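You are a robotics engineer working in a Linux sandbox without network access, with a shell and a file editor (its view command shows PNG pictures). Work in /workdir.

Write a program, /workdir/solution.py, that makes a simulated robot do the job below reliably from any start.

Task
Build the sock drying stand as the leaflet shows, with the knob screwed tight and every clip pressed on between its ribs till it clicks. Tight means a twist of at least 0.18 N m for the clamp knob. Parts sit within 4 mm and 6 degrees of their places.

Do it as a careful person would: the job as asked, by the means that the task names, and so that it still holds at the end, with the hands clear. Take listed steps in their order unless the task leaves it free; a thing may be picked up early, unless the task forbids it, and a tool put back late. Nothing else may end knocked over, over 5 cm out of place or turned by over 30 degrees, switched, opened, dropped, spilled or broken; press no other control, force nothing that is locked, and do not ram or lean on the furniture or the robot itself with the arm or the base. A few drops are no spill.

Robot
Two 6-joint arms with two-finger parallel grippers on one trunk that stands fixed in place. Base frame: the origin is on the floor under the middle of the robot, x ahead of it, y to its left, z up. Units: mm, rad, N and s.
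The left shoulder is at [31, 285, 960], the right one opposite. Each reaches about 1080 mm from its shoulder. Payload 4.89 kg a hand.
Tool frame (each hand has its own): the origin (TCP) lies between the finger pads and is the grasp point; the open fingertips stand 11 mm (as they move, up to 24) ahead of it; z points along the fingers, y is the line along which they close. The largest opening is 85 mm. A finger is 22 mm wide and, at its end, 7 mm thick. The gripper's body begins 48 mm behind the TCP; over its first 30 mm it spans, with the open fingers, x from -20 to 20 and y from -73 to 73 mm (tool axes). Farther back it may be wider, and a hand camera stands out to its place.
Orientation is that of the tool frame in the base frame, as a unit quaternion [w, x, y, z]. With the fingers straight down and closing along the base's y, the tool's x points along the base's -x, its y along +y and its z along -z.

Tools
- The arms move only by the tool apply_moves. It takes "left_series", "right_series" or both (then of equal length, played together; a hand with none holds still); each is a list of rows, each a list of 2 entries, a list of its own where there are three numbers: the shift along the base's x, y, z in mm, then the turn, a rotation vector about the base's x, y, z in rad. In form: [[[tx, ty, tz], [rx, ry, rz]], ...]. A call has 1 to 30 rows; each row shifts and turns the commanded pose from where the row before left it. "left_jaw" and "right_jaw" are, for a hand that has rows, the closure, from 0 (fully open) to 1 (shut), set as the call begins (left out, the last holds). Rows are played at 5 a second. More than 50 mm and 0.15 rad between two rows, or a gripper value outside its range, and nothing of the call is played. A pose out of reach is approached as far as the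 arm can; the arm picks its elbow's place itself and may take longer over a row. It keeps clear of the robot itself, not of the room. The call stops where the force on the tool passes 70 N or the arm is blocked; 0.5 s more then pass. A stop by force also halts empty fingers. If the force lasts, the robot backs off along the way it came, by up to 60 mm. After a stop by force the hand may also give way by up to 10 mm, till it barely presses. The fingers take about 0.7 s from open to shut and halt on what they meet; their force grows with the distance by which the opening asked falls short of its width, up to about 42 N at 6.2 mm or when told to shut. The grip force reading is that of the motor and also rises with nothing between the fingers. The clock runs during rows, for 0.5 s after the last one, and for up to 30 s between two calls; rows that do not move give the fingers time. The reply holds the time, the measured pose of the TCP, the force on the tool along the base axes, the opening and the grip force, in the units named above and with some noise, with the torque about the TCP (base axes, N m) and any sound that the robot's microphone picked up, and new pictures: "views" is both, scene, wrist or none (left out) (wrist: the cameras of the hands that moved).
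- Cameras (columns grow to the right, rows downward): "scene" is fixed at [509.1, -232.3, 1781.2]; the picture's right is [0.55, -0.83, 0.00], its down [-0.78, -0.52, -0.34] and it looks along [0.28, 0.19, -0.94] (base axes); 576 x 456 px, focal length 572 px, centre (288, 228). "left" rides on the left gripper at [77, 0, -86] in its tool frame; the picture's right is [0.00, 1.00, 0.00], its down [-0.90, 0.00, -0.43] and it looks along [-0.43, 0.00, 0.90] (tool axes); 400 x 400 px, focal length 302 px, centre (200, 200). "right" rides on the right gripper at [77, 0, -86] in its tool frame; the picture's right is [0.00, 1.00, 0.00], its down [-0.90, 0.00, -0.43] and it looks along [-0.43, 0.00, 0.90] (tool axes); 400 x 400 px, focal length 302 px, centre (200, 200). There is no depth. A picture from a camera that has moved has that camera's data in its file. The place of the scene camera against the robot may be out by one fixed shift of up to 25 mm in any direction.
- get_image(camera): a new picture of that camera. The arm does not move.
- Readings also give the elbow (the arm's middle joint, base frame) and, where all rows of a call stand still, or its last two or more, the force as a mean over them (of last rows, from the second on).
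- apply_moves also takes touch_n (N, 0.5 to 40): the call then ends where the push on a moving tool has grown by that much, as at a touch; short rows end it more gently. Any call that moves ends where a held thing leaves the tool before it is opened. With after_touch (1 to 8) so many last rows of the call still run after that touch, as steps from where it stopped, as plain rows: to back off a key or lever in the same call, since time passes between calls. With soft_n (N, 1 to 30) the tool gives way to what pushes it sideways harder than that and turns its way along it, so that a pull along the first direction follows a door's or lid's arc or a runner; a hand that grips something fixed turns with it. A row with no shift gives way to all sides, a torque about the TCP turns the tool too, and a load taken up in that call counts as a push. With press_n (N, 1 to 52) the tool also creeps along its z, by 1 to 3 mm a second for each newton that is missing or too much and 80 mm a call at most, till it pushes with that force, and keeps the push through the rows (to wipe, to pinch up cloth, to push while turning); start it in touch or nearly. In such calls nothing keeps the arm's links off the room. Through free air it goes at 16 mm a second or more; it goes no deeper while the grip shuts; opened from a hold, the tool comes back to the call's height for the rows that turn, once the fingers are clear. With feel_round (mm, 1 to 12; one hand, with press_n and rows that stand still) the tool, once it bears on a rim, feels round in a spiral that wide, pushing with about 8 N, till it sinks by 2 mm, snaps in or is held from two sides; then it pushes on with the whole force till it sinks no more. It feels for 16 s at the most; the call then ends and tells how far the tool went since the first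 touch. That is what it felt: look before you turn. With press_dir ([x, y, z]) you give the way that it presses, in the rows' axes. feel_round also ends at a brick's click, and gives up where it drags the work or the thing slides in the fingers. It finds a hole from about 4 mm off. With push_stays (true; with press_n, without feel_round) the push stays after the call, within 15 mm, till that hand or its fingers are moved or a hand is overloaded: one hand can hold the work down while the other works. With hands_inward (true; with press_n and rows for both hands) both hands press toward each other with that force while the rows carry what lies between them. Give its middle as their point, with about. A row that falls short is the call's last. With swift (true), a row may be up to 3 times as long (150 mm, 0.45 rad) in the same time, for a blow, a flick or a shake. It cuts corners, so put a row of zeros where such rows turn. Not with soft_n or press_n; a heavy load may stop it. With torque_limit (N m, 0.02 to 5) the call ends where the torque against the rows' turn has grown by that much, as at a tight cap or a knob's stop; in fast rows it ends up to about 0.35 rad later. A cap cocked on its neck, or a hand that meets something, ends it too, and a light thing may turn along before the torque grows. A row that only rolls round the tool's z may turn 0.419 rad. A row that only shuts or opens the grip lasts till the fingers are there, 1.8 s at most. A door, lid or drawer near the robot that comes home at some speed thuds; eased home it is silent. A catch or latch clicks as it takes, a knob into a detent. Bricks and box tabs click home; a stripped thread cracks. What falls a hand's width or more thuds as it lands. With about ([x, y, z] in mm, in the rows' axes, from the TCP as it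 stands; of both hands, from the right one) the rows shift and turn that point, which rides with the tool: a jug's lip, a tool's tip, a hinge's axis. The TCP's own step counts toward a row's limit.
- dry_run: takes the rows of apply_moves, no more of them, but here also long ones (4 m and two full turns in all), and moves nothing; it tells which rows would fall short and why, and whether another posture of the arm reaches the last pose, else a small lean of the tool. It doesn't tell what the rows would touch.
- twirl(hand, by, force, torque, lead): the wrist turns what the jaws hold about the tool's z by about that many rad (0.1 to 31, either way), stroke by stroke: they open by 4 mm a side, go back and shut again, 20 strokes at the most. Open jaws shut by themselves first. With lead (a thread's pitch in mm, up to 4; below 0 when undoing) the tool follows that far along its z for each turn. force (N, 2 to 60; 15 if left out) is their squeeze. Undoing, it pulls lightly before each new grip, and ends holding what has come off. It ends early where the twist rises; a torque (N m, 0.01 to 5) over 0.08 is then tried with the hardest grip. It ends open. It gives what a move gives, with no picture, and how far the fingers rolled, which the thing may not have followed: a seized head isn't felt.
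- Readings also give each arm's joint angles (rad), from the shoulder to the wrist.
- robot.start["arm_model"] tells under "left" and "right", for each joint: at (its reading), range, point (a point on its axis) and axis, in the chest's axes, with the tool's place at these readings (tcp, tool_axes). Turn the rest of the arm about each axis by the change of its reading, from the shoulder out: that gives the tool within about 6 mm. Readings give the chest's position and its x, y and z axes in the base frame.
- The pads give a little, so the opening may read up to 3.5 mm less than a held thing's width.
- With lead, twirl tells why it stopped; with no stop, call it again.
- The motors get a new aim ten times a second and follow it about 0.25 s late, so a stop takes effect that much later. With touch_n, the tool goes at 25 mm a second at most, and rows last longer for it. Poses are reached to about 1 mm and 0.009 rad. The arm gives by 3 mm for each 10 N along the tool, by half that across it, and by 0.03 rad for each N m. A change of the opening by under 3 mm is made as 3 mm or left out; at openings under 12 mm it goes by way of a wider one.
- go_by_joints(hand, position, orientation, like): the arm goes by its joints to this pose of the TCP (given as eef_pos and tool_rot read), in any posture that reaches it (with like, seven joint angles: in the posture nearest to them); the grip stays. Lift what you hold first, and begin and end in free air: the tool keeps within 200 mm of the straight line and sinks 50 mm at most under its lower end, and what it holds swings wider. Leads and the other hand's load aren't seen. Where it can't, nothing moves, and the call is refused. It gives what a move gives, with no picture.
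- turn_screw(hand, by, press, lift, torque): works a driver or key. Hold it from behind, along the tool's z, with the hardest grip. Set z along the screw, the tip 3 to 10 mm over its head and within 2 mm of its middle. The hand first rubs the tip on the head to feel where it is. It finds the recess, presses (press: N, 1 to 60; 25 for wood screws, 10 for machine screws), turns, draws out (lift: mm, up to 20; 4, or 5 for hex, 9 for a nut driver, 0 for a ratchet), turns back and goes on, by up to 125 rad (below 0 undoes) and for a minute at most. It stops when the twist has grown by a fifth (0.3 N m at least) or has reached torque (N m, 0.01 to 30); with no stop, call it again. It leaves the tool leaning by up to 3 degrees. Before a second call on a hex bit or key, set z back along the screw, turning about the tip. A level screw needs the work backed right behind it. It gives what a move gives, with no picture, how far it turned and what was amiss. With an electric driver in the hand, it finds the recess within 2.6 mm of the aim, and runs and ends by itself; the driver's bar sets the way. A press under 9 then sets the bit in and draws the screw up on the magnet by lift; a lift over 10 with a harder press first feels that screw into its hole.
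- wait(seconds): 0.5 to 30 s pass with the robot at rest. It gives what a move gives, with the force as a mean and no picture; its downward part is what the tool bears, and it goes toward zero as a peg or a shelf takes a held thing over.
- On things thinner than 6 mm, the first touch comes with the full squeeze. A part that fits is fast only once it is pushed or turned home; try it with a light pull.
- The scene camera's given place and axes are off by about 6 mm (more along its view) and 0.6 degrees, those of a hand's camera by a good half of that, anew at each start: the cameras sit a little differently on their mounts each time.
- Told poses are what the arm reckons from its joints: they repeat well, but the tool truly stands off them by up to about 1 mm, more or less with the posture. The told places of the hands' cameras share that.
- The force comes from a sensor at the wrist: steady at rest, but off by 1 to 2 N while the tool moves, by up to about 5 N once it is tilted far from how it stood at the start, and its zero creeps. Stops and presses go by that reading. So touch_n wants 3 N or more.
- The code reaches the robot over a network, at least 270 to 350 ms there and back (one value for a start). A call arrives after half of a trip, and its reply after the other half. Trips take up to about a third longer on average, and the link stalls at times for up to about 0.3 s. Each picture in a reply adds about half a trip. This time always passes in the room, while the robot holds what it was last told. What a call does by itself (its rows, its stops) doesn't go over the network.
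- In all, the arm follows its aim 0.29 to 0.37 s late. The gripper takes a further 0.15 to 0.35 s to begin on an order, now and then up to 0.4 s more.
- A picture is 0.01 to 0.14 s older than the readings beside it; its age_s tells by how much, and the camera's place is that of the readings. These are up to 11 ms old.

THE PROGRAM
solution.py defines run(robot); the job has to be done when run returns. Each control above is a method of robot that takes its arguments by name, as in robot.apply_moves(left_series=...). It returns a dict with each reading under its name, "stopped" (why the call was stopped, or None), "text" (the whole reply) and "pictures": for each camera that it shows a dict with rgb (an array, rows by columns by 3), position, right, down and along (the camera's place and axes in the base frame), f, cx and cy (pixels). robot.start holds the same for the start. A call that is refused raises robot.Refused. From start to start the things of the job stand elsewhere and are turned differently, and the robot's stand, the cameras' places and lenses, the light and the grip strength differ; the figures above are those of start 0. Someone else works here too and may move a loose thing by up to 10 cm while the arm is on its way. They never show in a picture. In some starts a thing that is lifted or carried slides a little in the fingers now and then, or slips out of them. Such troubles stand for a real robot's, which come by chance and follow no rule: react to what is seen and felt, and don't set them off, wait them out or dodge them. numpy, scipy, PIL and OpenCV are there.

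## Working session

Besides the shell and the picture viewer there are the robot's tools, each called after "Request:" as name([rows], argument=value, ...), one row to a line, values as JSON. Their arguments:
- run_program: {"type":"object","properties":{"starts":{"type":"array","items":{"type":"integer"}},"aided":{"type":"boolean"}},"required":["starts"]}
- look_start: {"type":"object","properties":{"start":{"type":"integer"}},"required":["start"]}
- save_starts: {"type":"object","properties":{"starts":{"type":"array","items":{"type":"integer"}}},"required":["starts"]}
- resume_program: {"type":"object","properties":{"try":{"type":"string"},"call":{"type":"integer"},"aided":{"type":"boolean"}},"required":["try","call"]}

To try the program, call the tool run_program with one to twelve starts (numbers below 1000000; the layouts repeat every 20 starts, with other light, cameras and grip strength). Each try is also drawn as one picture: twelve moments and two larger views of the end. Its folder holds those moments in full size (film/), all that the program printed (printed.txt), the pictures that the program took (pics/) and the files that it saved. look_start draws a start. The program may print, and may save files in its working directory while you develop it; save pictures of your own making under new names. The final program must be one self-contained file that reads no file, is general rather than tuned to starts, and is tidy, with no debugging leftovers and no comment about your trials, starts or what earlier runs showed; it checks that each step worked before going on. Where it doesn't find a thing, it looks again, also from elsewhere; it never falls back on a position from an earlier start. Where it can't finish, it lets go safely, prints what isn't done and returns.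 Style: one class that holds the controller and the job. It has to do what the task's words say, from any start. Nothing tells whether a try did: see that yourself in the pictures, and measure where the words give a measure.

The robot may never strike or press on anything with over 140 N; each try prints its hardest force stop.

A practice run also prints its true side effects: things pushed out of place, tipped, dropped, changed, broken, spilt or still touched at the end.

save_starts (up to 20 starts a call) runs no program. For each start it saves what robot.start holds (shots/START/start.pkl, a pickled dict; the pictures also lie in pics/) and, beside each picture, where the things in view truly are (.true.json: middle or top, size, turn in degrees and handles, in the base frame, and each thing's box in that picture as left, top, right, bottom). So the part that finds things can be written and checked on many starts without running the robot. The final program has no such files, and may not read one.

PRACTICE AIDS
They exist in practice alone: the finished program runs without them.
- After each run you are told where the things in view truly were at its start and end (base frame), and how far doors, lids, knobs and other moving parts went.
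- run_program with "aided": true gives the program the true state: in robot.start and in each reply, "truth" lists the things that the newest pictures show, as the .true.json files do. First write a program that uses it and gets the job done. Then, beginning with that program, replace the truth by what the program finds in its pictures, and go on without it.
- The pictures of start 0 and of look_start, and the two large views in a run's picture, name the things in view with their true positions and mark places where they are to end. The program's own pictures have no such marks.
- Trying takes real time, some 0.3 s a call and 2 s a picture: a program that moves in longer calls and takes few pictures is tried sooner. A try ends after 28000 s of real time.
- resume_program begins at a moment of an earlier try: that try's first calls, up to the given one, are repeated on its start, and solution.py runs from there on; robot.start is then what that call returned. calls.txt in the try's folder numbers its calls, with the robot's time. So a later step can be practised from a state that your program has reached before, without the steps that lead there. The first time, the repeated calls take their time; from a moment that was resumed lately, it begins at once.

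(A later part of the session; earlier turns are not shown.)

```bash
cd /workdir; sed -n 1,520p src/d_job.py
```

```text
# ---------------------------------------------------------------------------- the job

FINGERS_DOWN = tool_axes(-Z, Y)
CAMERA = (77, 0, -86)      # where a hand's camera rides, in tool axes
MOST_STEPS, MOST_SETBACKS = 120, 30
TIGHT = 0.25               # the twist (N m) that the knob is given, with a margin over the 0.18 asked for
STIFFNESS = 1.7            # the push (N) for each mm that the hand is held back from its aim
SWING = 2.8                # how far the wrist rolls to either side in a stroke
UNWIND = 0.06              # how far that twist turns the pole in its socket's play; it is turned back as far
NUDGES = [pose(8 * way) for way in drum(1, (0,), 6)]
TURNS = [pose(rotation=angle * Z) for angle in (-0.2, 0.2, -0.4, 0.4, -0.6, 0.6, -0.8)]
SLIDES = [pose((x, 0, z)) for x, z in ((0, 6), (5, 4), (-5, 4), (7, 0), (-7, 0))]
SWINGS = [pose((0, 0, z), angle * Y) for z, angle in ((0, 0.2), (0, -0.2), (14, 0), (0, 0.4), (0, -0.4))]


def by_cost(options):
    return sorted(options, key=lambda option: option[0])


def matches(result):
    return result.weakest > 0.3 and result.share + result.weakest > 0.9


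def between_pads(arm):
    return arm.tool @ pose((fingertip(arm.opening) - 8) * Z)


def station(arm, kind, at, grasp, things):
    """The poses in free air from which the open hand (back) and the laden one (above) reach a part's place."""
    tool = at @ grasp.pose
    back = way_out(arm, tool, -tool[:3, 2], 48, things + [make_thing(kind, at)], grasp.width + SLACK)
    for direction in () if back is None else (Z, -tool[:3, 2]):
        above = way_out(arm, tool, direction, 24, things, grasp.width, (kind, inverse(grasp.pose)))
        if above is not None:
            return Record(back=back, above=above)
    return None


def seat_station(arm, kind, at, grasp, things):
    """The same for a seat, which the part enters straight from above."""
    tool, where = at @ grasp.pose, SEATS[kind]
    over = shifted(tool, where.rise * Z)
    above = shifted(over, -where.aside * unit(tool[:3, 0] * (1, 1, 0)))
    joints = solve(arm, straight(tool, over, 15) + [above], SPARE)
    if np.isnan(joints).any() or clearance(body(arm, joints, grasp.width), things, arm.neighbour).min() < 1:
        return None
    back = way_out(arm, tool, -tool[:3, 2], 48, things + [make_thing(kind, at)], grasp.width + SLACK)
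    return None if back is None else Record(back=back, above=above)


class StandBuilder:
    """The controller and the job.  A step that fails raises RuntimeError, and the next one starts afresh."""

    def __init__(self, robot):
        self.robot = robot
        self.arms = [make_arm(robot.start, hand) for hand in HANDS]
        self.things, self.lost = [], []
        self.in_vain, self.shunned = [], []    # poses of hands and parts, and places, that have come to nothing
        self.area = self.site = self.foot = self.busy = None
        self.squared = self.tight = self.inspected = False
        self.setbacks, self.screwed = 0, 0.0
        self.random = np.random.default_rng(0)
        for arm in self.arms:    # each arm works with the other one parked
            arm.parked = pose((520, -450 * arm.mirror[1], 1050), FINGERS_DOWN)
            self.other(arm).neighbour = body(arm, solve(arm, arm.parked), 85)[0]
        self.read(robot.start)

    # ------------------------------------------------------------------------ what is known

    def read(self, reply):
        self.reply = reply
        for arm in self.arms:
            w, *xyz = reply[f"{arm.name}_tool_rot"]
            arm.tool = pose(reply[f"{arm.name}_eef_pos"], Rotation.from_quat([*xyz, w]).as_matrix())
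            arm.joints = np.delete(reply[f"{arm.name}_joint angles"], 2)
            arm.opening = reply[f"{arm.name}_opening"]
            if arm.part:
                arm.part.pose = arm.tool @ inverse(arm.grasp.pose)

    def other(self, arm):
        return without(self.arms, arm)[0]

    @staticmethod
    def spheres(arm):
        return body(arm, arm.joints, arm.opening)[0]

    def of_kind(self, *kinds):
        return [thing for thing in self.things if thing.kind in kinds]

    def loose(self, *kinds):
        return [thing for thing in self.of_kind(*kinds or SEATS) if not thing.base]

    def built(self, *kinds):
        return [thing for kind in kinds for thing in self.of_kind(kind) if thing.base]

    def borne_by(self, base):
        """A part with all that it bears."""
        return [base] + [part for thing in self.things if thing.base is base for part in self.borne_by(thing)]

    def displace(self, base, motion):
        for thing in self.borne_by(base):
            thing.pose = motion @ thing.pose

    def lose(self, *things):
        self.things = without(self.things, *things)
        self.lost = without(self.lost, *things) + list(things)

    def doubt(self, point, radius):
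        self.lose(*[part for part in self.loose() if distance_to(part, [point])[0] < radius])

    def whim(self):
        """A random cost that grows with the setbacks, so that what has failed is tried another way."""
        return self.random.random() * min(self.setbacks, 4) * 0.5

    # ------------------------------------------------------------------------ moving

    def move(self, arm, tools=(), opening=None, still=1, look=False, **options):
        """Takes a hand through poses, one a row.  Gives its camera's view at the end, if asked to look."""
        tools = [arm.tool, *tools]
        tools = tools[1:] + tools[-1:] * still
        if opening is not None:
            options[f"{arm.name}_jaw"] = float(np.clip(1 - opening / 85, 0, 1))
        while tools:
            batch, tools = tools[:MOST_ROWS], tools[MOST_ROWS:]
            options[f"{arm.name}_series"] = [[(end - start)[:3, 3].tolist(), turn_between(start, end).round(6).tolist()]
                                             for start, end in zip([arm.tool, *batch], batch)]
            self.read(self.robot.apply_moves(views="wrist" if look and not tools else "none", **options))
            if arm.part and arm.part.kind in CLIPS:
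                arm.part.clicked |= any(sound in self.reply["text"] for sound in ("snap", "click"))
            if arm.part and (arm.opening < arm.grasp.width - 5 or "left the tool" in (self.reply["stopped"] or "")):
                part, arm.part = arm.part, None
                self.lose(part)
                raise RuntimeError(f"the {part.kind} slipped out of the hand")
            if self.reply["stopped"]:
                if not options.keys() & {"touch_n", "torque_limit", "press_n"}:
                    raise RuntimeError(self.reply["stopped"])
                break
        return make_view(self.reply["pictures"][arm.name], arm.tool, arm.opening, arm.mount) if look else None

    def feel_along(self, arm, *tools, step=5.0):
        """Goes slowly by straight ways till a touch.  Gives how far short of the last pose it stopped."""
        way = [at for start, end in zip([arm.tool, *tools], tools) for at in straight(start, end, step)]
        self.move(arm, way, touch_n=4.5)
        return norm((arm.tool - tools[-1])[:3, 3])

    def travel(self, arm, tool, opening=None, lead=None, look=True):
        """Goes through free air to a pose, first straight to lead if that is given."""
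        start, end = arm.joints if lead is None else solve(arm, lead), solve(arm, tool)
        load = arm.part and (arm.part.kind, inverse(arm.grasp.pose))
        find_way = functools.partial(
            route, arm, start, end, without(self.things, arm.part), self.spheres(self.other(arm)),
            arm.opening if opening is None else (arm.opening, opening), load, load and self.area[0][0])
        way = not np.isnan([start, end]).any() and (find_way(FREE) or not load and find_way(FREE / 3))
        if not way:
            raise RuntimeError("there is no free way for the hand")
        view = self.move(arm, ([] if lead is None else straight(arm.tool, lead, 25)) + way, opening, 2 * look, look)
        if look and rows_needed([arm.tool, tool])[0] > 0.3:
            raise RuntimeError("the hand fell short")
        return view

    def back_off(self, arm, upward=False):
        """Takes a hand into free air: by choice up if it holds a part, else back along its fingers."""
        load = arm.part and (arm.part.kind, inverse(arm.grasp.pose))
        things, other = without(self.things, arm.part), self.spheres(self.other(arm))
        here = body(arm, arm.joints, arm.opening if load else ANY_OPENING, load)
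        if clearance(here, things, other, CRUISE)[0] < FREE / 2:
            ways = (Z, -arm.tool[:3, 2])[::1 if load or upward else -1]
            ends = [way_out(arm, arm.tool, way, 24, things, arm.opening, load, other, 0) for way in ways]
            self.feel_along(arm, next((end for end in ends if end is not None), shifted(arm.tool, 60 * ways[0])))

    def park(self, arm):
        if norm((arm.tool - arm.parked)[:3, 3]) > 30:
            self.travel(arm, arm.parked, look=False)

    def use(self, arm):
        self.park(self.other(arm))
        self.busy = arm

    # ------------------------------------------------------------------------ looking

    def survey(self):
        """Looks over the table with both hands, finds where their cameras truly sit, and finds the things."""
        views = []
        for arm, stops in zip(self.arms, ((120, 320, 520), (-70, -260, -450))):
            own = [self.travel(arm, pose((768, y, 1076), turn(0.11 * Y) @ FINGERS_DOWN), 85) for y in stops]
            errors = [error for error, share in map(mount_error, own) if share > 0.6]
            arm.mount = np.median(errors, 0) if errors else arm.mount
            for view in own:
                view.eye += view.gripper.pose[:3, :3] @ arm.mount
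            views += own
        self.things = list(filter(None, [find_leaflet(views)]))
        for kind, count in COUNTS.items():
            found = find(views, kind, self.things, count)
            self.things += found
            if kind != "batten":
                self.lost += [make_thing(kind, pose((850, 0, TABLE))) for _ in range(count - len(found))]
        corners = np.vstack([(800, 0, 0)]
                            + [placed(thing.pose, thing.shape.corners) for thing in self.of_kind(*COUNTS)])
        self.area = corners[:, :2].min(0), corners[:, :2].max(0)
        self.things.append(make_thing("wall", pose((max(self.area[1][1], 520) + 290) * Y)))    # it may stand that near
        self.foot = next(thing for thing in self.things + self.lost if thing.kind == "foot")
        self.lose(self.foot)    # its socket's heading shows only from nearer by

    def look_at(self, point, distance, arms=None, drawback=lambda eye: 0):
        """A view of a point by whichever open hand gets to point at it most easily."""
        options = []
        for arm, tilt, swing, further in itertools.product(
                arms or self.arms, (0, 0.3, 0.6, 0.9), (0, 0.35, -0.35), (0, 80, 160)):
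            outward = unit((point - arm.base) * (1, 1, 0))
            lean = turn(tilt * np.cross(outward, Z) + swing * outward)
            place = point + (distance + further) * lean[:, 2]
            tools = [pose(place, lean @ turn(k * QUARTER / 2 * Z) @ FINGERS_DOWN) for k in range(8)]
            for tool, joints in zip(tools, solve(arm, tools, SPARE)):
                if not np.isnan(joints[0]):
                    cost = (3 * (tilt + abs(swing)) + further / 40 + (arm is not self.busy)
                            + apart(point, arm.base) / 300 + np.abs(joints - arm.joints).max() / 2
                            + drawback(placed(tool, CAMERA)) + 2 * self.whim())
                    options.append((cost, arm, tool, joints))
        for _, arm, tool, joints in by_cost(options):
            if clearance(body(arm, joints, ANY_OPENING), self.things, arm.neighbour, CRUISE)[0] > FREE:
                self.use(arm)
                return self.travel(arm, tool, 85)
        return None

    def second_look(self, first, part):
        """The pose of a part after a look from another side: from one alone, its ways of resting look alike."""
        point, lengthwise = middle_of(part), part.pose[:3, part.shape.half.argmax()]

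        def sameness(eye):
            return 12 * ramp(norm(np.cross(unit(eye - point) - unit(first.eye - point), lengthwise)), 0.6, 0.1)

        view = self.look_at(point, 150, drawback=sameness)
        found = find([view, first], part.kind, self.things, 1, point, self.in_vain) if view else []
        return next((other.pose for other in found if apart(middle_of(other), point) < 60), part.pose)

    def search(self):
        """Finds a lost thing: where it was last, and then over the whole table."""
        wanted = min(self.lost, key=lambda thing: list(COUNTS).index(thing.kind))
        if wanted.kind in SEATS and self.found_seated(wanted):
            return
        last, distance = middle_of(wanted), 130 if wanted.kind == "foot" else 210
        sweep = [np.array([x, y, TABLE]) for x in (700, 950) for y in range(-500, 700, 220)]
        stops = [(np.append(last[:2], TABLE + 12), distance)]
        stops += [(point, 280) for point in sorted(sweep, key=lambda point: apart(point, last))]
        closer_looks = 4
        while stops:
            point, far = stops.pop(0)
            view = self.look_at(point, far)
            if not view:
                continue
            for batten in self.of_kind("batten"):    # it may have been nudged
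                if fit(view, [batten], [view.gripper], SEEN_BEFORE).count > 100:
                    self.refit(view, batten, ON_TABLE, starts=NUDGES)
            self.lose(*[part for part in self.loose() if self.shows_gone(view, part)])
            for thing in sorted(self.lost, key=lambda thing: thing is not wanted):
                for found in find([view], thing.kind, self.things, 1, point, self.in_vain):
                    if apart(middle_of(found), point) < 80 and (far == distance or thing.kind != "foot"):
                        self.restore(thing, found.pose if thing is self.foot else self.second_look(view, found))
                    elif thing is wanted and closer_looks:
                        closer_looks -= 1
                        stops.insert(0, (middle_of(found), distance))
            if len(without(self.lost, wanted)) == len(self.lost):
                return
        self.setbacks += MOST_SETBACKS // 3
        raise RuntimeError(f"the {wanted.kind} is nowhere to be seen")

    def found_seated(self, part):
        """Whether a part that was lost close to a free seat turns out to sit in it."""
        seats = [(norm((option.pose - part.pose)[:3, 3]), option) for option in self.free_seats(part.kind)
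                 if option.base.base or option.base is self.foot]
        for way, option in by_cost(seats)[:1]:
            view = way < 70 and self.look_at(placed(option.pose, part.shape.middle), 170)
            if view and self.see_stand(view):
                seated = make_thing(part.kind, option.base.pose @ option.place)
< truncated lines 277-279 >
... fast else result.motion @ seated.pose)
                    part.base = option.base if fast else None
                    return True
        return False

    def restore(self, thing, at):
        if thing is self.foot:    # it looks alike in four turns, and what it bears goes with it
            at = at @ pose(rotation=round((heading_of(thing.pose) - heading_of(at)) / QUARTER) * QUARTER * Z)
            self.squared = False
        self.displace(thing, at @ inverse(thing.pose))
        self.lost = without(self.lost, thing)
        self.things.append(thing)

    def refit(self, view, thing, spread, frame=None, starts=(), hiding=()):
        """Fits a thing, with all that it bears, to a view, and moves it there if it matches."""
        group = self.borne_by(thing)
        result = best_fit(view, group, [view.gripper, *hiding, *without(self.things, *group)], spread, frame, starts)
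        if matches(result):
            self.displace(thing, result.motion)
        return result

    def see_lying(self, view, part, spread=ON_TABLE):
        """Makes sure that a part lies where it is thought to, and learns just where."""
        if not matches(self.refit(view, part, spread, starts=NUDGES)):
            self.in_vain.append(part.pose)
            self.lose(part)
            raise RuntimeError(f"the {part.kind} is not where it was")

    def shows_gone(self, view, thing):
        """Whether a view shows that a thing is not where it is thought to be."""
        result = fit(view, [thing], [view.gripper, *without(self.things, thing)], SEEN_BEFORE)
        return result.count > 40 and result.share < 0.3

    def see_socket(self, arm):
        """Learns where the foot's socket is for this hand; the held pole will hide it."""
        socket = placed(self.foot.pose, 44 * Z)
        view = self.look_at(socket, 70, [arm])
        if view:
            self.see_lying(view, self.foot, SQUARED)
        if apart(socket, self.foot.pose[:3, 3]) > 7:
            self.squared = False
            raise RuntimeError("the foot has moved")

    def see_held(self, view, arm, suspect=False):
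        """Learns how a part sits between the fingers.  Unless that is suspected, a slide has to show clearly."""
        part, pads = arm.part, between_pads(arm)
        others = [view.gripper, *without(self.things, part)]
        result = fit(view, [part], others, AS_GRASPED, pads)
        for spread, starts in ((SLID, SLIDES), (SWUNG, SWINGS)):
            if suspect or spread is SLID or not matches(result):
                rival = best_fit(view, [part], others, spread, pads, starts)
                if rival.share > max(result.share + (0.02 if suspect else 0.1), 0.75 * (spread is SWUNG)):
                    result = rival
        if matches(result):
            part.pose = result.motion @ part.pose
            arm.grasp.pose = inverse(part.pose) @ arm.tool

    def see_stand(self, view):
        """Learns how the stand's parts lean and turn in their play.  Tells whether it is there at all."""
        built = self.built(*PLAY)
        if not built:
            return not self.shows_gone(view, self.foot)
        shares = []
        for part in built:
            height, play = PLAY[part.kind]
            if self.tight and part.kind != "pole":
                play = (*play[:3], 1e-3, 1e-3, play[5])
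            elif len(built) == 1:    # a bare pole hardly shows its heading
                play = (*play[:5], 0.008)
            shares.append(self.refit(view, part, play, part.pose @ pose(height * Z)).share)
        return max(shares) > 0.5 or matches(self.refit(view, self.foot, ON_TABLE, self.foot.pose, NUDGES + TURNS))

    def fit_seated(self, view, part):
        spread = (1, 1, 1, 0.01, 0.02, 0.4 if part.kind == "knob" else 0.02)
        return fit(view, [part], [view.gripper, *without(self.things, part)], spread, part.pose)

    def shows_seated(self, view, part):
        """Whether a view shows a part in its seat, or at least nothing else where it would show."""
        result = self.fit_seated(view, part)
        return result.share > 0.38 or result.count < 20

    # ------------------------------------------------------------------------ planning

    def picks(self, part, at, arms=None):
        """The (cost, arm, grasp, joints) of a part's grasps that are in reach."""
        support = support_under(placed(at, part.shape.middle), without(self.things, part))
        options = [grasp for grasp in grasps(part.kind, at, TABLE + (SUPPORTS[support.kind] if support else 0))
                   if part is self.foot or repeats(at @ grasp.pose, self.in_vain) < 2]
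        return [(grasp.cost + 0.7 * (arm is not self.busy) + 0.15 * np.abs(joints - arm.joints).max()
                 + 4 * ramp(joints[2], 0.45, 0.1) + 3 * repeats(at @ grasp.pose, self.in_vain) + self.whim(),
                 arm, grasp, joints)
                for arm in arms or self.arms if options
                for grasp, joints in zip(options, solve(arm, [at @ grasp.pose for grasp in options], STRETCHED))
                if not np.isnan(joints[0])]

    def free_seats(self, kind):
        """The seats that a kind has yet to fill; those that balance the stand cost less."""
        centre = self.foot.pose[:3, 3]
        taken = [part.pose[:3, 3] for part in self.built(kind)]
        seats = [Record(base=base, place=place, pose=seat_pose(kind, base, place))
                 for base in self.of_kind(SEATS[kind].base) for place in SEATS[kind].poses]
        for option in seats:
            offset = option.pose[:3, 3] - centre
            option.cost = apart(offset, sum(centre - point for point in taken)) / max(apart(offset, 0), 20)
        return [option for option in seats if all(apart(option.pose[:3, 3], point) > 12 for point in taken)]

    def seatings(self, seats, arm, grasp, start):
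        """The (cost, seat) of those seats that a grasp brings into reach."""
        tools = np.array([option.pose @ grasp.pose for option in seats])
        return [(option.cost + 2 * (1 + tool[2, 2]) + 0.3 * np.abs(joints - start).max() + self.whim(), option)
                for option, tool, joints in zip(seats, tools, solve(arm, tools, SPARE)) if not np.isnan(joints[0])]

    def plan_direct(self, part, at):
        """One grasp that takes a part from a pose into a seat."""
        seats, things, blocked = self.free_seats(part.kind), without(self.things, part), []
        options = [(cost + more, arm, grasp, option) for cost, arm, grasp, joints in self.picks(part, at) if grasp.final
                   for more, option in self.seatings(seats, arm, grasp, joints)]
        for cost, arm, grasp, option in by_cost(options):
            if (arm.name, id(grasp)) in blocked:
                continue
            if not station(arm, part.kind, at, grasp, things):
                blocked.append((arm.name, id(grasp)))
            elif seat_station(arm, part.kind, option.pose, grasp, things):
                return Record(cost=cost, part=part, arm=arm, grasp=grasp, meeting=None, seat=option)
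        return None

    def plan_handover(self, part, at):
        """A grasp, and a place in the air where the other hand takes the part over to seat it."""
        kind, seats, things = part.kind, self.free_seats(part.kind), without(self.things, part)
        places = box((740, 810), range(-300, 301, 100), (870, 960, 1070))
        costs = ((places[:, 2] - 870) / 150 + apart(places, at[:3, 3]) / 400
                 + ramp(apart(places, self.site[:3, 3]), 200, 100))
        takes = [(grasp.cost, taker, grasp, option) for taker in self.arms for grasp in grasps(kind, np.eye(4), -np.inf)
                 if grasp.final for option in itertools.islice(
                     (option for _, option in by_cost(self.seatings(seats, taker, grasp, taker.joints))
                      if seat_station(taker, kind, option.pose, grasp, things)), 1)]
        pairs = [(cost + more, giver, grasp, taker, take, option) for cost, giver, grasp, _ in self.picks(part, at)
                 for more, taker, take, option in takes if taker is not giver]
        for cost, giver, grasp, taker, take, option in by_cost(pairs):
            meetings = self.meetings(kind, giver, grasp, taker, take, places, costs, things)
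            if hands_fit(grasp, take) and station(giver, kind, at, grasp, things):
                for meeting in meetings:
                    return Record(cost=cost, part=part, arm=giver, grasp=grasp, meeting=meeting, take=take, seat=option)
        return None

    @staticmethod
    def meetings(kind, giver, grasp, taker, take, places, costs, things):
        """Free poses of a part at which the two hands hold it from above, each from its own side."""
        first, second = grasp.pose[:3, 2], take.pose[:3, 2]
        upright = tool_axes(-Z, giver.mirror[1] * Y) @ tool_axes(unit(first + second), unit(first - second)).T
        headings = (0, 0.35, -0.35, 0.7, -0.7)
        poses = np.array([pose(place - rotation @ SHAPES[kind].middle, rotation) for heading in headings
                          for rotation in [turn(heading * Z) @ upright] for place in places])
        giving, taking = solve(giver, poses @ grasp.pose, 2 * SPARE), solve(taker, poses @ take.pose, 2 * SPARE)
        costs = np.add.outer(np.abs(headings), costs).ravel() + 0 * (giving + taking)[:, 0]
        for k in np.argsort(costs)[:min(60, np.isfinite(costs).sum())]:
            held = things + [make_thing(kind, poses[k])]
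            givers, takers = body(giver, giving[k], grasp.width), body(taker, taking[k], take.width)
            if clearance(np.hstack([givers, takers]), things, None, CRUISE)[0] > 2 * FREE and all(
                    way_out(arm, tool, -tool[:3, 2], 48, held, width + SLACK, None, other[0]) is not None
                    for arm, tool, width, other in ((giver, poses[k] @ grasp.pose, grasp.width, takers),
                                                    (taker, poses[k] @ take.pose, take.width, givers))):
                yield poses[k]

    def awkwardness(self, points):
        """What it costs to have a part at these points: far off, near the table's front, or near the stand."""
        reach = np.min([apart(points, arm.base) for arm in self.arms], 0)
        return (5 * ramp(reach, 760, 1060) + 2 * ramp(points[..., 0] - self.area[0][0], 140, 40)
                + 12 * ramp(apart(points, self.site[:3, 3]), 250, 50))

    def free_spots(self, part):
        """The (cost, point) of roomy places among the parts, near this one and in easy reach."""
        low, high = self.area
        points = box(np.arange(low[0] + 40, high[0] - 40, 15), np.arange(low[1] + 30, high[1] - 30, 15), (TABLE + 8,))
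        room = np.min([distance_to(thing, points) for thing in without(self.things, part)] + [self.off_track(points)]
                      + [apart(points, point) - 30 for point in self.shunned], 0)
        costs = (3 * ramp(room, part.shape.radius + 50, 20) + self.awkwardness(points)
                 + apart(points, middle_of(part)) / 400)
        costs[room < 25] = np.inf
        spots = []
        while len(spots) < 24 and costs.min() < np.inf:
            spots.append((costs.min() + self.whim(), points[costs.argmin()] * (1, 1, 0)))
            costs[apart(points, spots[-1][1]) < 40] = np.inf
        return spots

    def plan_set_down(self, part, picks, suits=None):
        """One of these grasps, and a place on the table for the part that suits what is to follow."""
        kind, things = part.kind, without(self.things, part)
        future = things + finished_stand(self.site)
        targets = [(cost + 3 * rank, shifted(pose(rotation=k * 30 * DEGREE * Z) @ way.poses[0], point))
                   for cost, point in self.free_spots(part) for rank, way in SET_DOWN[kind] for k in range(12)]
        poses = np.array([at for _, at in targets]).reshape(-1, 4, 4)
        options = []
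        for cost, arm, grasp, start in picks:
            tools = poses @ grasp.pose
            costs = ([more for more, _ in targets] + 3 * (1 + tools[:, 2, 2])
                     + 0.3 * np.abs(solve(arm, tools, SPARE) - start).max(1))
            usable = np.nonzero(np.isfinite(costs) & (tools[:, 2, 2] < -0.45))[0]
            if len(usable) and (arm.part or station(arm, kind, part.pose, grasp, things)):
                options += [(cost + costs[k], arm, grasp, k) for k in usable]
        refused = set()
        for cost, arm, grasp, k in by_cost(options)[:1500]:
            at = poses[k]
            corners = placed(at, part.shape.corners)[:, :2]
            if k in refused or (corners < self.area[0]).any() or (corners > self.area[1]).any():
                continue
            points = placed(at, part_points(kind))
            if min([distance_to(thing, points).min() for thing in things] + [self.off_track(points).min()]) < 10:
                refused.add(k)
            elif station(arm, kind, at, grasp, future):
                if not suits or suits(part, at):
                    return Record(cost=cost, part=part, arm=arm, grasp=grasp, meeting=None, seat=None, spot=at)
                refused.add(k)
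        return None

    def plan_rake(self, part, suits=None):
        """A way to draw a part that no grasp gets at to where one may, or to a place that is sure to suit."""
        things, middle = without(self.things, part), middle_of(part)
        options = [(hook.cost + apart(middle, arm.base) / 50 + 3 * self.awkwardness(middle + length * hook.pull)
                    - length / 50 + self.whim(), arm, hook, length)
                   for arm in self.arms for hook in hooks(part, arm.base) if hook.whole or not suits
                   for length in (45, 75, 110)]
        for cost, arm, hook, length in by_cost(options):
            tool, shifts = part.pose @ hook.pose, np.linspace(0, length * hook.pull, 8)
            joints = solve(arm, [shifted(tool, shift) for shift in shifts], STRETCHED)
            points = hook.points + shifts[:, None]
            if np.isnan(joints).any() or repeats(tool, self.in_vain) or points[-1, :, 0].min() < self.area[0][0]:
                continue
            gaps = np.min([distance_to(thing, points.reshape(-1, 3)) for thing in things], 0).reshape(8, -1).min(1)
            if gaps.min() > min(gaps[0], 0) - 1 and clearance(body(arm, joints, 0), things).min() > 2:
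                back = way_out(arm, tool, -tool[:3, 2], 48, self.things, 0)
                if back is not None and (not suits or suits(part, shifted(part.pose, 0.85 * shifts[-1]))):
                    return Record(cost=cost, part=part, arm=arm, hook=hook, back=back, shift=shifts[-1])
        return None

    def plan(self, kind):
        """The next move towards seating a part of this kind, by the simplest means that there is."""
        def one_step_left(part, at):
            return self.plan_direct(part, at) or (kind == "arm" and self.plan_handover(part, at))

        def within_grasp(part, at):
            return any(station(arm, kind, at, grasp, without(self.things, part))
```

```bash
cd /workdir; sed -n 520,961p src/d_job.py
```

```text
            return any(station(arm, kind, at, grasp, without(self.things, part))
                       for _, arm, grasp, _ in by_cost(self.picks(part, at)))

        parts = self.loose(kind)
        neighbours = [thing for thing in without(self.loose(), *parts)
                      if any(distance_to(thing, [middle_of(part)])[0] < 110 for part in parts)]
        means = ((parts, lambda part: self.plan_direct(part, part.pose)),
                 (parts * (kind == "arm"), lambda part: self.plan_handover(part, part.pose)),
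                 (parts, lambda part: self.plan_set_down(part, self.picks(part, part.pose), one_step_left)),
                 (parts * (kind != "arm"), lambda part: self.plan_handover(part, part.pose)),
                 (parts, lambda part: self.plan_set_down(part, self.picks(part, part.pose))),
                 (parts, lambda part: self.plan_rake(part, within_grasp)),
                 ([part for part in parts if not self.picks(part, part.pose)], self.plan_rake),
                 (neighbours, lambda part: self.plan_set_down(part, self.picks(part, part.pose))),
                 (parts, self.plan_rake))
        for candidates, planner in means:
            plans = list(filter(None, map(planner, candidates)))
            if plans:
                return min(plans, key=lambda plan: plan.cost)
        self.lose(*parts)
        raise RuntimeError(f"no hand can get at the {kind}")

    def off_track(self, points, site=None):
        """How far points lie from the track along which the foot has yet to slide."""
        start, end = self.foot.pose[:3, 3], (self.site if site is None else site)[:3, 3]
        return np.min([apart(points, point) for point in np.linspace(start, end, 12)], 0) - 85

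    def choose_site(self):
        """Picks a place for the stand that both hands reach all round, with the fewest parts to clear away."""
        foot = self.foot.pose
        outlines = [(thing.kind in SEATS, placed(thing.pose, part_points(thing.kind)))
                    for thing in without(self.things, self.foot)]
        options = []
        for point in box(np.arange(0, 101, 15) + max(self.area[0][0] + 75, 715), np.arange(-90, 61, 15), (TABLE,)):
            cost = max(apart(point, arm.base) - 810 + 30 * arm.mirror[1] for arm in self.arms) / 20
            for movable, points in outlines:
                track = self.off_track(points, pose(point)).min()
                cost += max(track < 12, ramp(apart(points.mean(0), point), 210, 130)) if movable else 20 * (track < 15)
            options.append((cost, point))
        _, point = by_cost(options)[0]
        turned = (SITE_HEADING - heading_of(foot) + QUARTER / 2) % QUARTER - QUARTER / 2
        self.site = pose(point, (heading_of(foot) + turned) * Z)

    def out_of_the_way(self, part, at):
        """Whether a part in this pose is off the foot's track, and can be taken from beside the stand."""
        if self.off_track(placed(at, part_points(part.kind))).min() < 10:
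            return False
        fixed = finished_stand(self.site) + self.of_kind("leaflet", "batten", "wall")
        return (part.kind in ("pole", "hub") or apart(placed(at, part.shape.middle), self.site[:3, 3]) > 260
                or any(station(arm, part.kind, at, grasp, fixed)
                       for _, arm, grasp, _ in by_cost(self.picks(part, at)) if grasp.final or grasp.cost < 1.3))

    # ------------------------------------------------------------------------ handling

    def reach_in(self, arm, part, tool):
        """Lines the hand up behind a pose at a part and feels its way there.  Gives where it began."""
        behind = shifted(tool, -tool[:3, 2] * norm((tool - arm.tool)[:3, 3]))
        if np.isnan(solve(arm, [behind, tool])).any():
            raise RuntimeError(f"the {part.kind} lies out of reach")
        self.feel_along(arm, behind, tool)
        return behind

    def take(self, arm, part, grasp):
        """From a pose behind it, closes the fingers on a part."""
        tool = part.pose @ grasp.pose
        behind = self.reach_in(arm, part, tool)
        if norm((arm.tool - tool)[:3, 3]) < 3:
            self.move(arm, opening=0)
            least, most = dict(foot=(-3.5, 7), arm=(-1.3, 1.3)).get(part.kind, (-3.5, 2.5))
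            if least < arm.opening - grasp.width < most:
                offset = (inverse(tool) @ arm.tool)[:3, 3] * (1, 0, 1)
                arm.part, arm.grasp = part, Record(pose=grasp.pose @ pose(offset), width=grasp.width)
                part.clicked = False
                return
            self.in_vain.append(part.pose)
            self.move(arm, opening=grasp.width + SLACK)
        self.in_vain.append(tool)
        self.move(arm, straight(arm.tool, behind, 25))
        if not self.other(arm).part:
            self.doubt(tool[:3, 3], 45)
            self.lose(part)
        raise RuntimeError(f"the fingers did not get the {part.kind}")

    def release(self, arm):
        """Lets go and draws back along the fingers.  Gives the view from there."""
        opening, arm.part = arm.grasp.width + SLACK, None
        direction = -arm.tool[:3, 2]
        back = way_out(arm, arm.tool, direction, 48, self.things, opening, None, self.spheres(self.other(arm)), 0)
        way = straight(arm.tool, shifted(arm.tool, 60 * direction) if back is None else back, 20)
        self.move(arm, opening=opening)
        return self.move(arm, way, still=2, look=True)

    def carry_out(self, plan):
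        """Picks a part up, hands it over if need be, and seats it or sets it down."""
        arm, part = plan.arm, plan.part
        if part.kind == "pole" and plan.seat:
            self.see_socket(arm if plan.meeting is None else self.other(arm))
        stops = station(arm, part.kind, part.pose, plan.grasp, without(self.things, part))
        if not stops:
            raise RuntimeError(f"the way to the {part.kind} is barred")
        self.use(arm)
        before = part.pose
        self.see_lying(self.travel(arm, stops.back, plan.grasp.width + SLACK), part)
        if rows_needed([before, part.pose])[0] > 0.2:
            stops = station(arm, part.kind, part.pose, plan.grasp, without(self.things, part))
            if not stops:
                return
        self.take(arm, part, plan.grasp)
        lead = stops.above
        if plan.meeting is not None:
            arm, lead = self.hand_over(arm, plan, lead), None
        if plan.seat:
            self.seat_part(arm, plan.seat, lead)
        else:
            self.set_down(arm, plan.spot, lead)

    def rake(self, plan):
        arm, part = plan.arm, plan.part
        self.use(arm)
        self.see_lying(self.travel(arm, plan.back, 0), part)
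        tool = part.pose @ plan.hook.pose
        self.reach_in(arm, part, tool)
        self.feel_along(arm, shifted(arm.tool, plan.shift))
        self.in_vain.append(tool)    # unless the part has gone along, and so needs another hook anyway
        self.displace(part, pose((arm.tool - tool)[:3, 3] * (0.7, 0.7, 0)))
        self.lose(part)
        self.back_off(arm, upward=True)

    def hand_over(self, giver, plan, lead):
        """Passes a part to the other hand, and gives that hand."""
        part, taker = giver.part, self.other(giver)
        self.see_held(self.travel(giver, plan.meeting @ giver.grasp.pose, lead=lead), giver)
        tool, opening = part.pose @ plan.take.pose, plan.take.width + SLACK
        back = way_out(taker, tool, -tool[:3, 2], 48, self.things, opening, None, self.spheres(giver), 0)
        if back is None:
            raise RuntimeError("the hands cannot meet")
        view = self.travel(taker, back, opening)
        if giver.opening < giver.grasp.width - 5:
            giver.part = None
            self.lose(part)
            raise RuntimeError(f"the {part.kind} slipped out of the hand")
        hiding = [Record(shape=gripper_shape(round(giver.opening)), pose=giver.tool)]
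        if not matches(self.refit(view, part, OFFERED, part.pose, hiding=hiding)):
            self.refit(view, part, SWUNG, between_pads(giver), SLIDES + SWINGS, hiding)
        giver.grasp.pose = inverse(part.pose) @ giver.tool
        self.take(taker, part, plan.take)
        self.release(giver)
        self.use(taker)
        return taker

    def set_down(self, arm, at, lead=None):
        part = arm.part
        stops = station(arm, part.kind, at, arm.grasp, without(self.things, part))
        rise = (stops.above - at @ arm.grasp.pose)[:3, 3] if stops else 70 * Z
        self.see_held(self.travel(arm, shifted(at @ arm.grasp.pose, rise), lead=lead), arm)
        tool = at @ arm.grasp.pose
        if self.feel_along(arm, shifted(tool, rise), shifted(tool, -3 * Z)) > 12 and len(self.shunned) < 8:
            self.shunned.append(at[:3, 3])
            self.move(arm, straight(arm.tool, shifted(tool, rise), 25))
            self.lose(*[thing for thing in without(self.loose(), part) if distance_to(thing, [at[:3, 3]])[0] < 80])
            raise RuntimeError(f"something lies where the {part.kind} was to go")
        view = self.release(arm)
        part.pose = at
        self.see_lying(view, part)

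    def seat_part(self, arm, option, lead):
        """Puts the held part into its seat, lets go, and looks whether it sits there."""
        part, where = arm.part, SEATS[arm.part.kind]
        for again in (False, True):
            at = seat_pose(part.kind, option.base, option.place)
            stops = seat_station(arm, part.kind, at, arm.grasp, without(self.things, part))
            if not stops:
                raise RuntimeError(f"the {part.kind} sits askew in the hand")
            view = self.travel(arm, stops.above, lead=lead)
            self.see_held(view, arm, again)
            if not self.see_stand(view):
                self.lose(self.foot)
                raise RuntimeError("the stand is not where it was")
            tool, lead = seat_pose(part.kind, option.base, option.place) @ arm.grasp.pose, None
            if rows_needed([at @ arm.grasp.pose, tool])[0] > 0.8:    # the stand has shifted
                continue
            if self.push_home(arm, tool) and (part.kind not in CLIPS or self.click_on(arm, option.base)):
                break
            self.ease_off(arm)
            lead = shifted(arm.tool, ((tool - arm.tool)[2, 3] + where.entry + 14) * Z)
            if self.feel_along(arm, lead) > 14 + where.rim * (part.kind in CLIPS):
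                break    # a light pull does not lift it, so it may be home after all
        else:
            self.squared = False
            raise RuntimeError(f"the {part.kind} does not go into its seat")
        view = self.release(arm)
        part.pose, part.base = option.base.pose @ option.place, option.base
        self.see_stand(view)
        if not (part.clicked or self.shows_seated(view, part)):
            part.base = None
            self.lose(part)
            raise RuntimeError(f"the {part.kind} did not stay in its seat")

    def push_home(self, arm, tool):
        """Lowers the held part into its seat.  Tells whether it went all the way.

        Each time that it meets the rim instead, it is tried where the seat then most likely is.
        """
        kind, where, start = arm.part.kind, SEATS[arm.part.kind], (tool @ inverse(arm.grasp.pose))[:3, 3]
        offsets, odds = search_odds(tool, (0.1, 2) if kind in CLIPS else (1.7, 1.1))
        allowed, rim, spot = 3.5 if kind == "knob" else 7, where.rim, tool
        self.move(arm, straight(arm.tool, shifted(tool, (where.entry + 6) * Z), 15), still=2)
        self.feel_along(arm, shifted(tool, (rim + 2) * Z), step=4)
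        rows = []
        for _ in range(int(14 / where.window ** 2) + 2):
            height = (arm.tool - tool)[2, 3]
            if rows or height > rim + 4:
                window = where.window if height < where.rim + 10 else 2.5
                odds *= 1 - 0.8 * np.exp(-(apart(offsets, arm.part.pose[:3, 3] - start) / window) ** 2)
                spot = shifted(tool, offsets.reshape(-1, 3)[cv2.GaussianBlur(odds, (0, 0), 2.8 * window).argmax()])
                rim = max(rim, height) if height < where.rim + 10 else rim
                height = max(rim, height) + 4
                rows = [shifted(arm.tool, (height - (arm.tool - tool)[2, 3]) * Z), shifted(spot, height * Z)]
            heights = *np.arange(height, height - 8, -1.5), *np.arange(height - 9, -7, -3)
            rows += [shifted(spot, z * Z) for z in heights]
            self.move(arm, rows, touch_n=4.5)
            if (arm.tool - tool)[2, 3] < rim - 4:
                if (arm.tool - tool)[2, 3] > allowed + rim - where.rim and kind not in CLIPS:
                    self.press(arm, 12)
                    self.move(arm)
                return (arm.tool - tool)[2, 3] < allowed + rim - where.rim or kind in CLIPS
        return False

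    def press(self, arm, force):
        if not arm.part.clicked:
            self.move(arm, still=5, press_n=force, press_dir=[0, 0, -1])

    def ease_off(self, arm, lift=0.0):
        """Takes the push off the held part, and lifts it by so much."""
        push = max(self.reply[f"{arm.name}_contact_force"][2], 0)
        self.move(arm, [shifted(arm.tool, (push / STIFFNESS + lift) * Z)])

    def click_on(self, arm, base):
        """Presses the held clip on.  Without a click it may stand on a rib, so it is tried beside that place."""
        clip, origin, outward = arm.part, arm.tool[:3, 3], base.pose[:3, 0]
        self.press(arm, 20)
        for force, nudge in zip((20, 20, *[32] * 6), (2.2, -2.2, 0, 4.4, 2.2, -2.2, -4.4, 6.6)):
            if not clip.clicked:
                self.ease_off(arm, 3)
            if not clip.clicked:
                self.move(arm, [shifted(arm.tool, (origin + nudge * outward - arm.tool[:3, 3]) * (1, 1, 0))])
                self.press(arm, force)
        return clip.clicked

    def slide_foot(self):
        """Draws the foot by its socket to the stand's site, and works it square between the fingers."""
        foot = self.foot
        things = without(self.things, foot)
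        for _, arm, grasp, _ in by_cost(self.picks(foot, foot.pose)):
            start, end = foot.pose @ grasp.pose, self.site @ grasp.pose
            joints, opening = solve(arm, straight(start, end, 20), SPARE), grasp.width + SLACK
            back = way_out(arm, start, -start[:3, 2], 72, self.things, opening)
            if (back is not None and np.isfinite(joints).all()
                    and clearance(body(arm, joints, opening), things).min() > 5):
                break
        else:
            raise RuntimeError("no hand can slide the foot")
        self.use(arm)
        self.see_lying(self.travel(arm, back, opening), foot)
        self.take(arm, foot, grasp)
        end = self.site @ arm.grasp.pose
        self.move(arm, straight(arm.tool, end, 14))
        for _ in range(3):
            self.move(arm, [end @ pose(y * Y) for y in (5, 10, 10, 3, -3, -10, -10, -5, 0)], still=2)
            if arm.opening < grasp.width + 0.4:
                break
        self.squared = arm.opening < grasp.width + 0.9 or self.setbacks > 3
        view = self.release(arm)
        foot.pose = pose(foot.pose[:3, 3] * (1, 1, 0) + TABLE * Z, heading_of(foot.pose) * Z)
        if not self.squared:
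            raise RuntimeError("the foot sits askew in the hand")
        self.see_lying(view, foot, SQUARED)

    def tighten(self):
        """Screws the knob down stroke by stroke, till it resists with the twist that is wanted."""
        knob = self.of_kind("knob")[0]
        arm = min(self.arms, key=lambda arm: apart(arm.base, knob.pose[:3, 3]) - 30 * (arm is self.busy))
        grasp = next(grasp for grasp in grasps("knob", np.eye(4), -np.inf) if grasp.final)
        tools = [pose(knob.pose[:3, 3] + 4.5 * Z, k * QUARTER * Z) @ grasp.pose for k in range(4)]
        tool, joints = min(zip(tools, solve(arm, tools)), key=lambda pair: np.nan_to_num(abs(pair[1][5]), nan=9))
        tool, opening = tool @ pose(rotation=(-SWING - arm.mirror[1] * joints[5]) * Z), grasp.width + SLACK
        self.use(arm)
        self.travel(arm, shifted(tool, 45 * Z), opening, look=False)
        if self.feel_along(arm, tool) > 3:
            raise RuntimeError("the fingers do not get round the knob")
        for _ in range(10):
            idle = self.reply[f"{arm.name}_wrist_torque"][2]
            self.move(arm, opening=0)
            if abs(arm.opening - grasp.width) > 6:
                break
            sink = -Z * min(PITCH * SWING / np.pi, (inverse(knob.base.pose) @ knob.pose)[2, 3] - 216)
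            tool, knob.pose = shifted(tool, sink), shifted(knob.pose, sink)
            self.tight = self.stroke(arm, tool, idle)
            if self.tight:
                self.roll(arm, tool, -UNWIND, UNWIND / 4, still=2)
                break
            self.move(arm, opening=opening)
            self.roll(arm, tool, -2 * SWING, ROW_ROLL)
        arm.grasp = grasp
        view = self.release(arm)
        if not self.tight:
            raise RuntimeError("the knob does not get tight")
        self.square_up(knob)
        self.see_stand(view)

    def roll(self, arm, tool, by, step, **options):
        """Rolls the wrist, at most to the end of a stroke that began at tool.  Gives how far it went."""
        start = arm.mirror[1] * arm.joints[5]
        end = np.clip(start + by, -SWING, SWING)
        angles = np.linspace(start, end, int(abs(end - start) / step + 0.999) + 1) + SWING
        self.move(arm, [tool @ pose(rotation=angle * Z) for angle in angles], **options)
        return arm.mirror[1] * arm.joints[5] - start

    def stroke(self, arm, tool, idle):
        """Turns the gripped knob by one stroke, in small steps near the thread's end or after a stop.

        Tells whether it then holds the twist, with the hand at rest.
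        """
        twist, small_steps = 0.0, 0
        for _ in range(45):
            if arm.mirror[1] * arm.joints[5] > SWING - 0.1:
                break
            free_run, before = 2 * np.pi * THREAD / PITCH - 1.5 - self.screwed, twist
            gently = small_steps > 0 or twist > 0.1 or free_run < 0.3
            if gently:
                self.screwed += self.roll(arm, tool, 0.13 if twist > 0.05 else 0.26, 0.13, still=2)
            else:
                self.screwed += self.roll(arm, tool, free_run, ROW_ROLL, torque_limit=TIGHT)
            twist = self.reply[f"{arm.name}_wrist_torque"][2] - idle
            if gently and self.screwed > 25 and (twist > TIGHT or 0.21 < twist < before + 0.02):
                return True
            small_steps = 2 if self.reply["stopped"] else small_steps - 1
        return False

    def square_up(self, knob):
        """The tight knob has pressed the hub and the arms level."""
        for part in self.built(*PLAY):
            height = PLAY[part.kind][0]
            level = pose(placed(part.pose, height * Z) - height * Z, heading_of(part.pose) * Z)
            self.displace(part, level @ inverse(part.pose))
        knob.pose = knob.base.pose @ pose(216 * Z)

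    def inspect(self):
        """Looks the finished stand over from above; a clip that is gone has to be found again."""
        view = self.look_at(middle_of(self.of_kind("hub")[0]), 250)
        if view and self.see_stand(view):
            for clip in self.of_kind(*CLIPS):
                if not self.shows_seated(view, clip):
                    clip.base = None
                    self.lose(clip)
        self.inspected = not self.lost

    # ------------------------------------------------------------------------ the course of the job

    def step(self):
        """Does the next thing that is due.  Tells whether there was any."""
        holder = next((arm for arm in self.arms if arm.part), None)
        due = [kind for kind in SEATS if self.loose(kind)]
        if self.area is None:
            self.survey()
        elif holder:
            self.put_away(holder)
        elif self.lost:
            self.search()
        elif self.site is None:
            self.choose_site()
        elif "pole" in due and self.clear_site():
            pass
        elif not self.tight and set(due) <= set(CLIPS):
            self.tighten()
        elif due:
            plan = self.plan(due[0])
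            (self.rake if hasattr(plan, "hook") else self.carry_out)(plan)
        elif not self.inspected:
            self.inspect()
        else:
            return False
        return True

    def clear_site(self):
        """Moves one part out of the way, or else the foot to its site.  Tells whether there was need."""
        parts = [part for part in self.loose() if not self.out_of_the_way(part, part.pose)]
        plans = [self.plan_set_down(part, self.picks(part, part.pose), self.out_of_the_way) for part in parts]
        if any(plans):
            self.carry_out(min(filter(None, plans), key=lambda plan: plan.cost))
            return True
        if not self.squared or apart(self.foot.pose[:3, 3], self.site[:3, 3]) > 10:
            self.slide_foot()
            return True
        return False

    def put_away(self, arm):
        """Frees a hand of the part that a setback has left in it."""
        plan = arm.part is not self.foot and self.plan_set_down(arm.part, [(0, arm, arm.grasp, arm.joints)])
        if plan:
            self.use(arm)
            self.set_down(arm, plan.spot)
            self.lose(plan.part)    # it may have been mistaken, so it is looked at afresh
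        else:
            self.let_go(arm)

    def let_go(self, arm):
        """Lowers a held part till something bears it, and opens the hand."""
        part = arm.part
        self.feel_along(arm, shifted(arm.tool, (TABLE - 3 - placed(part.pose, part.shape.corners)[:, 2].min()) * Z))
        self.release(arm)
        self.lose(part)

    def attempt(self, action, *arguments):
        """Gives an action's result, or counts a setback and gives True."""
        try:
            return action(*arguments)
        except Exception as trouble:
            print(f"Setback: {trouble}.")
            self.setbacks += 1
            return True

    def build(self):
        for _ in range(MOST_STEPS):
            setbacks = self.setbacks
            if not self.attempt(self.step) or self.setbacks >= MOST_SETBACKS:
                break
            for arm in self.arms * (self.setbacks > setbacks):
                self.attempt(self.back_off, arm)
        for arm in self.arms:
            if arm.part:
                self.attempt(self.let_go, arm)
            self.attempt(self.back_off, arm)
            self.attempt(self.park, arm)
        undone = [f"{missing} x {kind}" for kind in SEATS
                  if (missing := COUNTS[kind] - len(self.built(kind)))]
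        undone += ["the knob is not tight"] * (not self.tight)
        print("Not done: " + ", ".join(undone) + "." if undone else "The stand is built.")


def run(robot):
    StandBuilder(robot).build()
```

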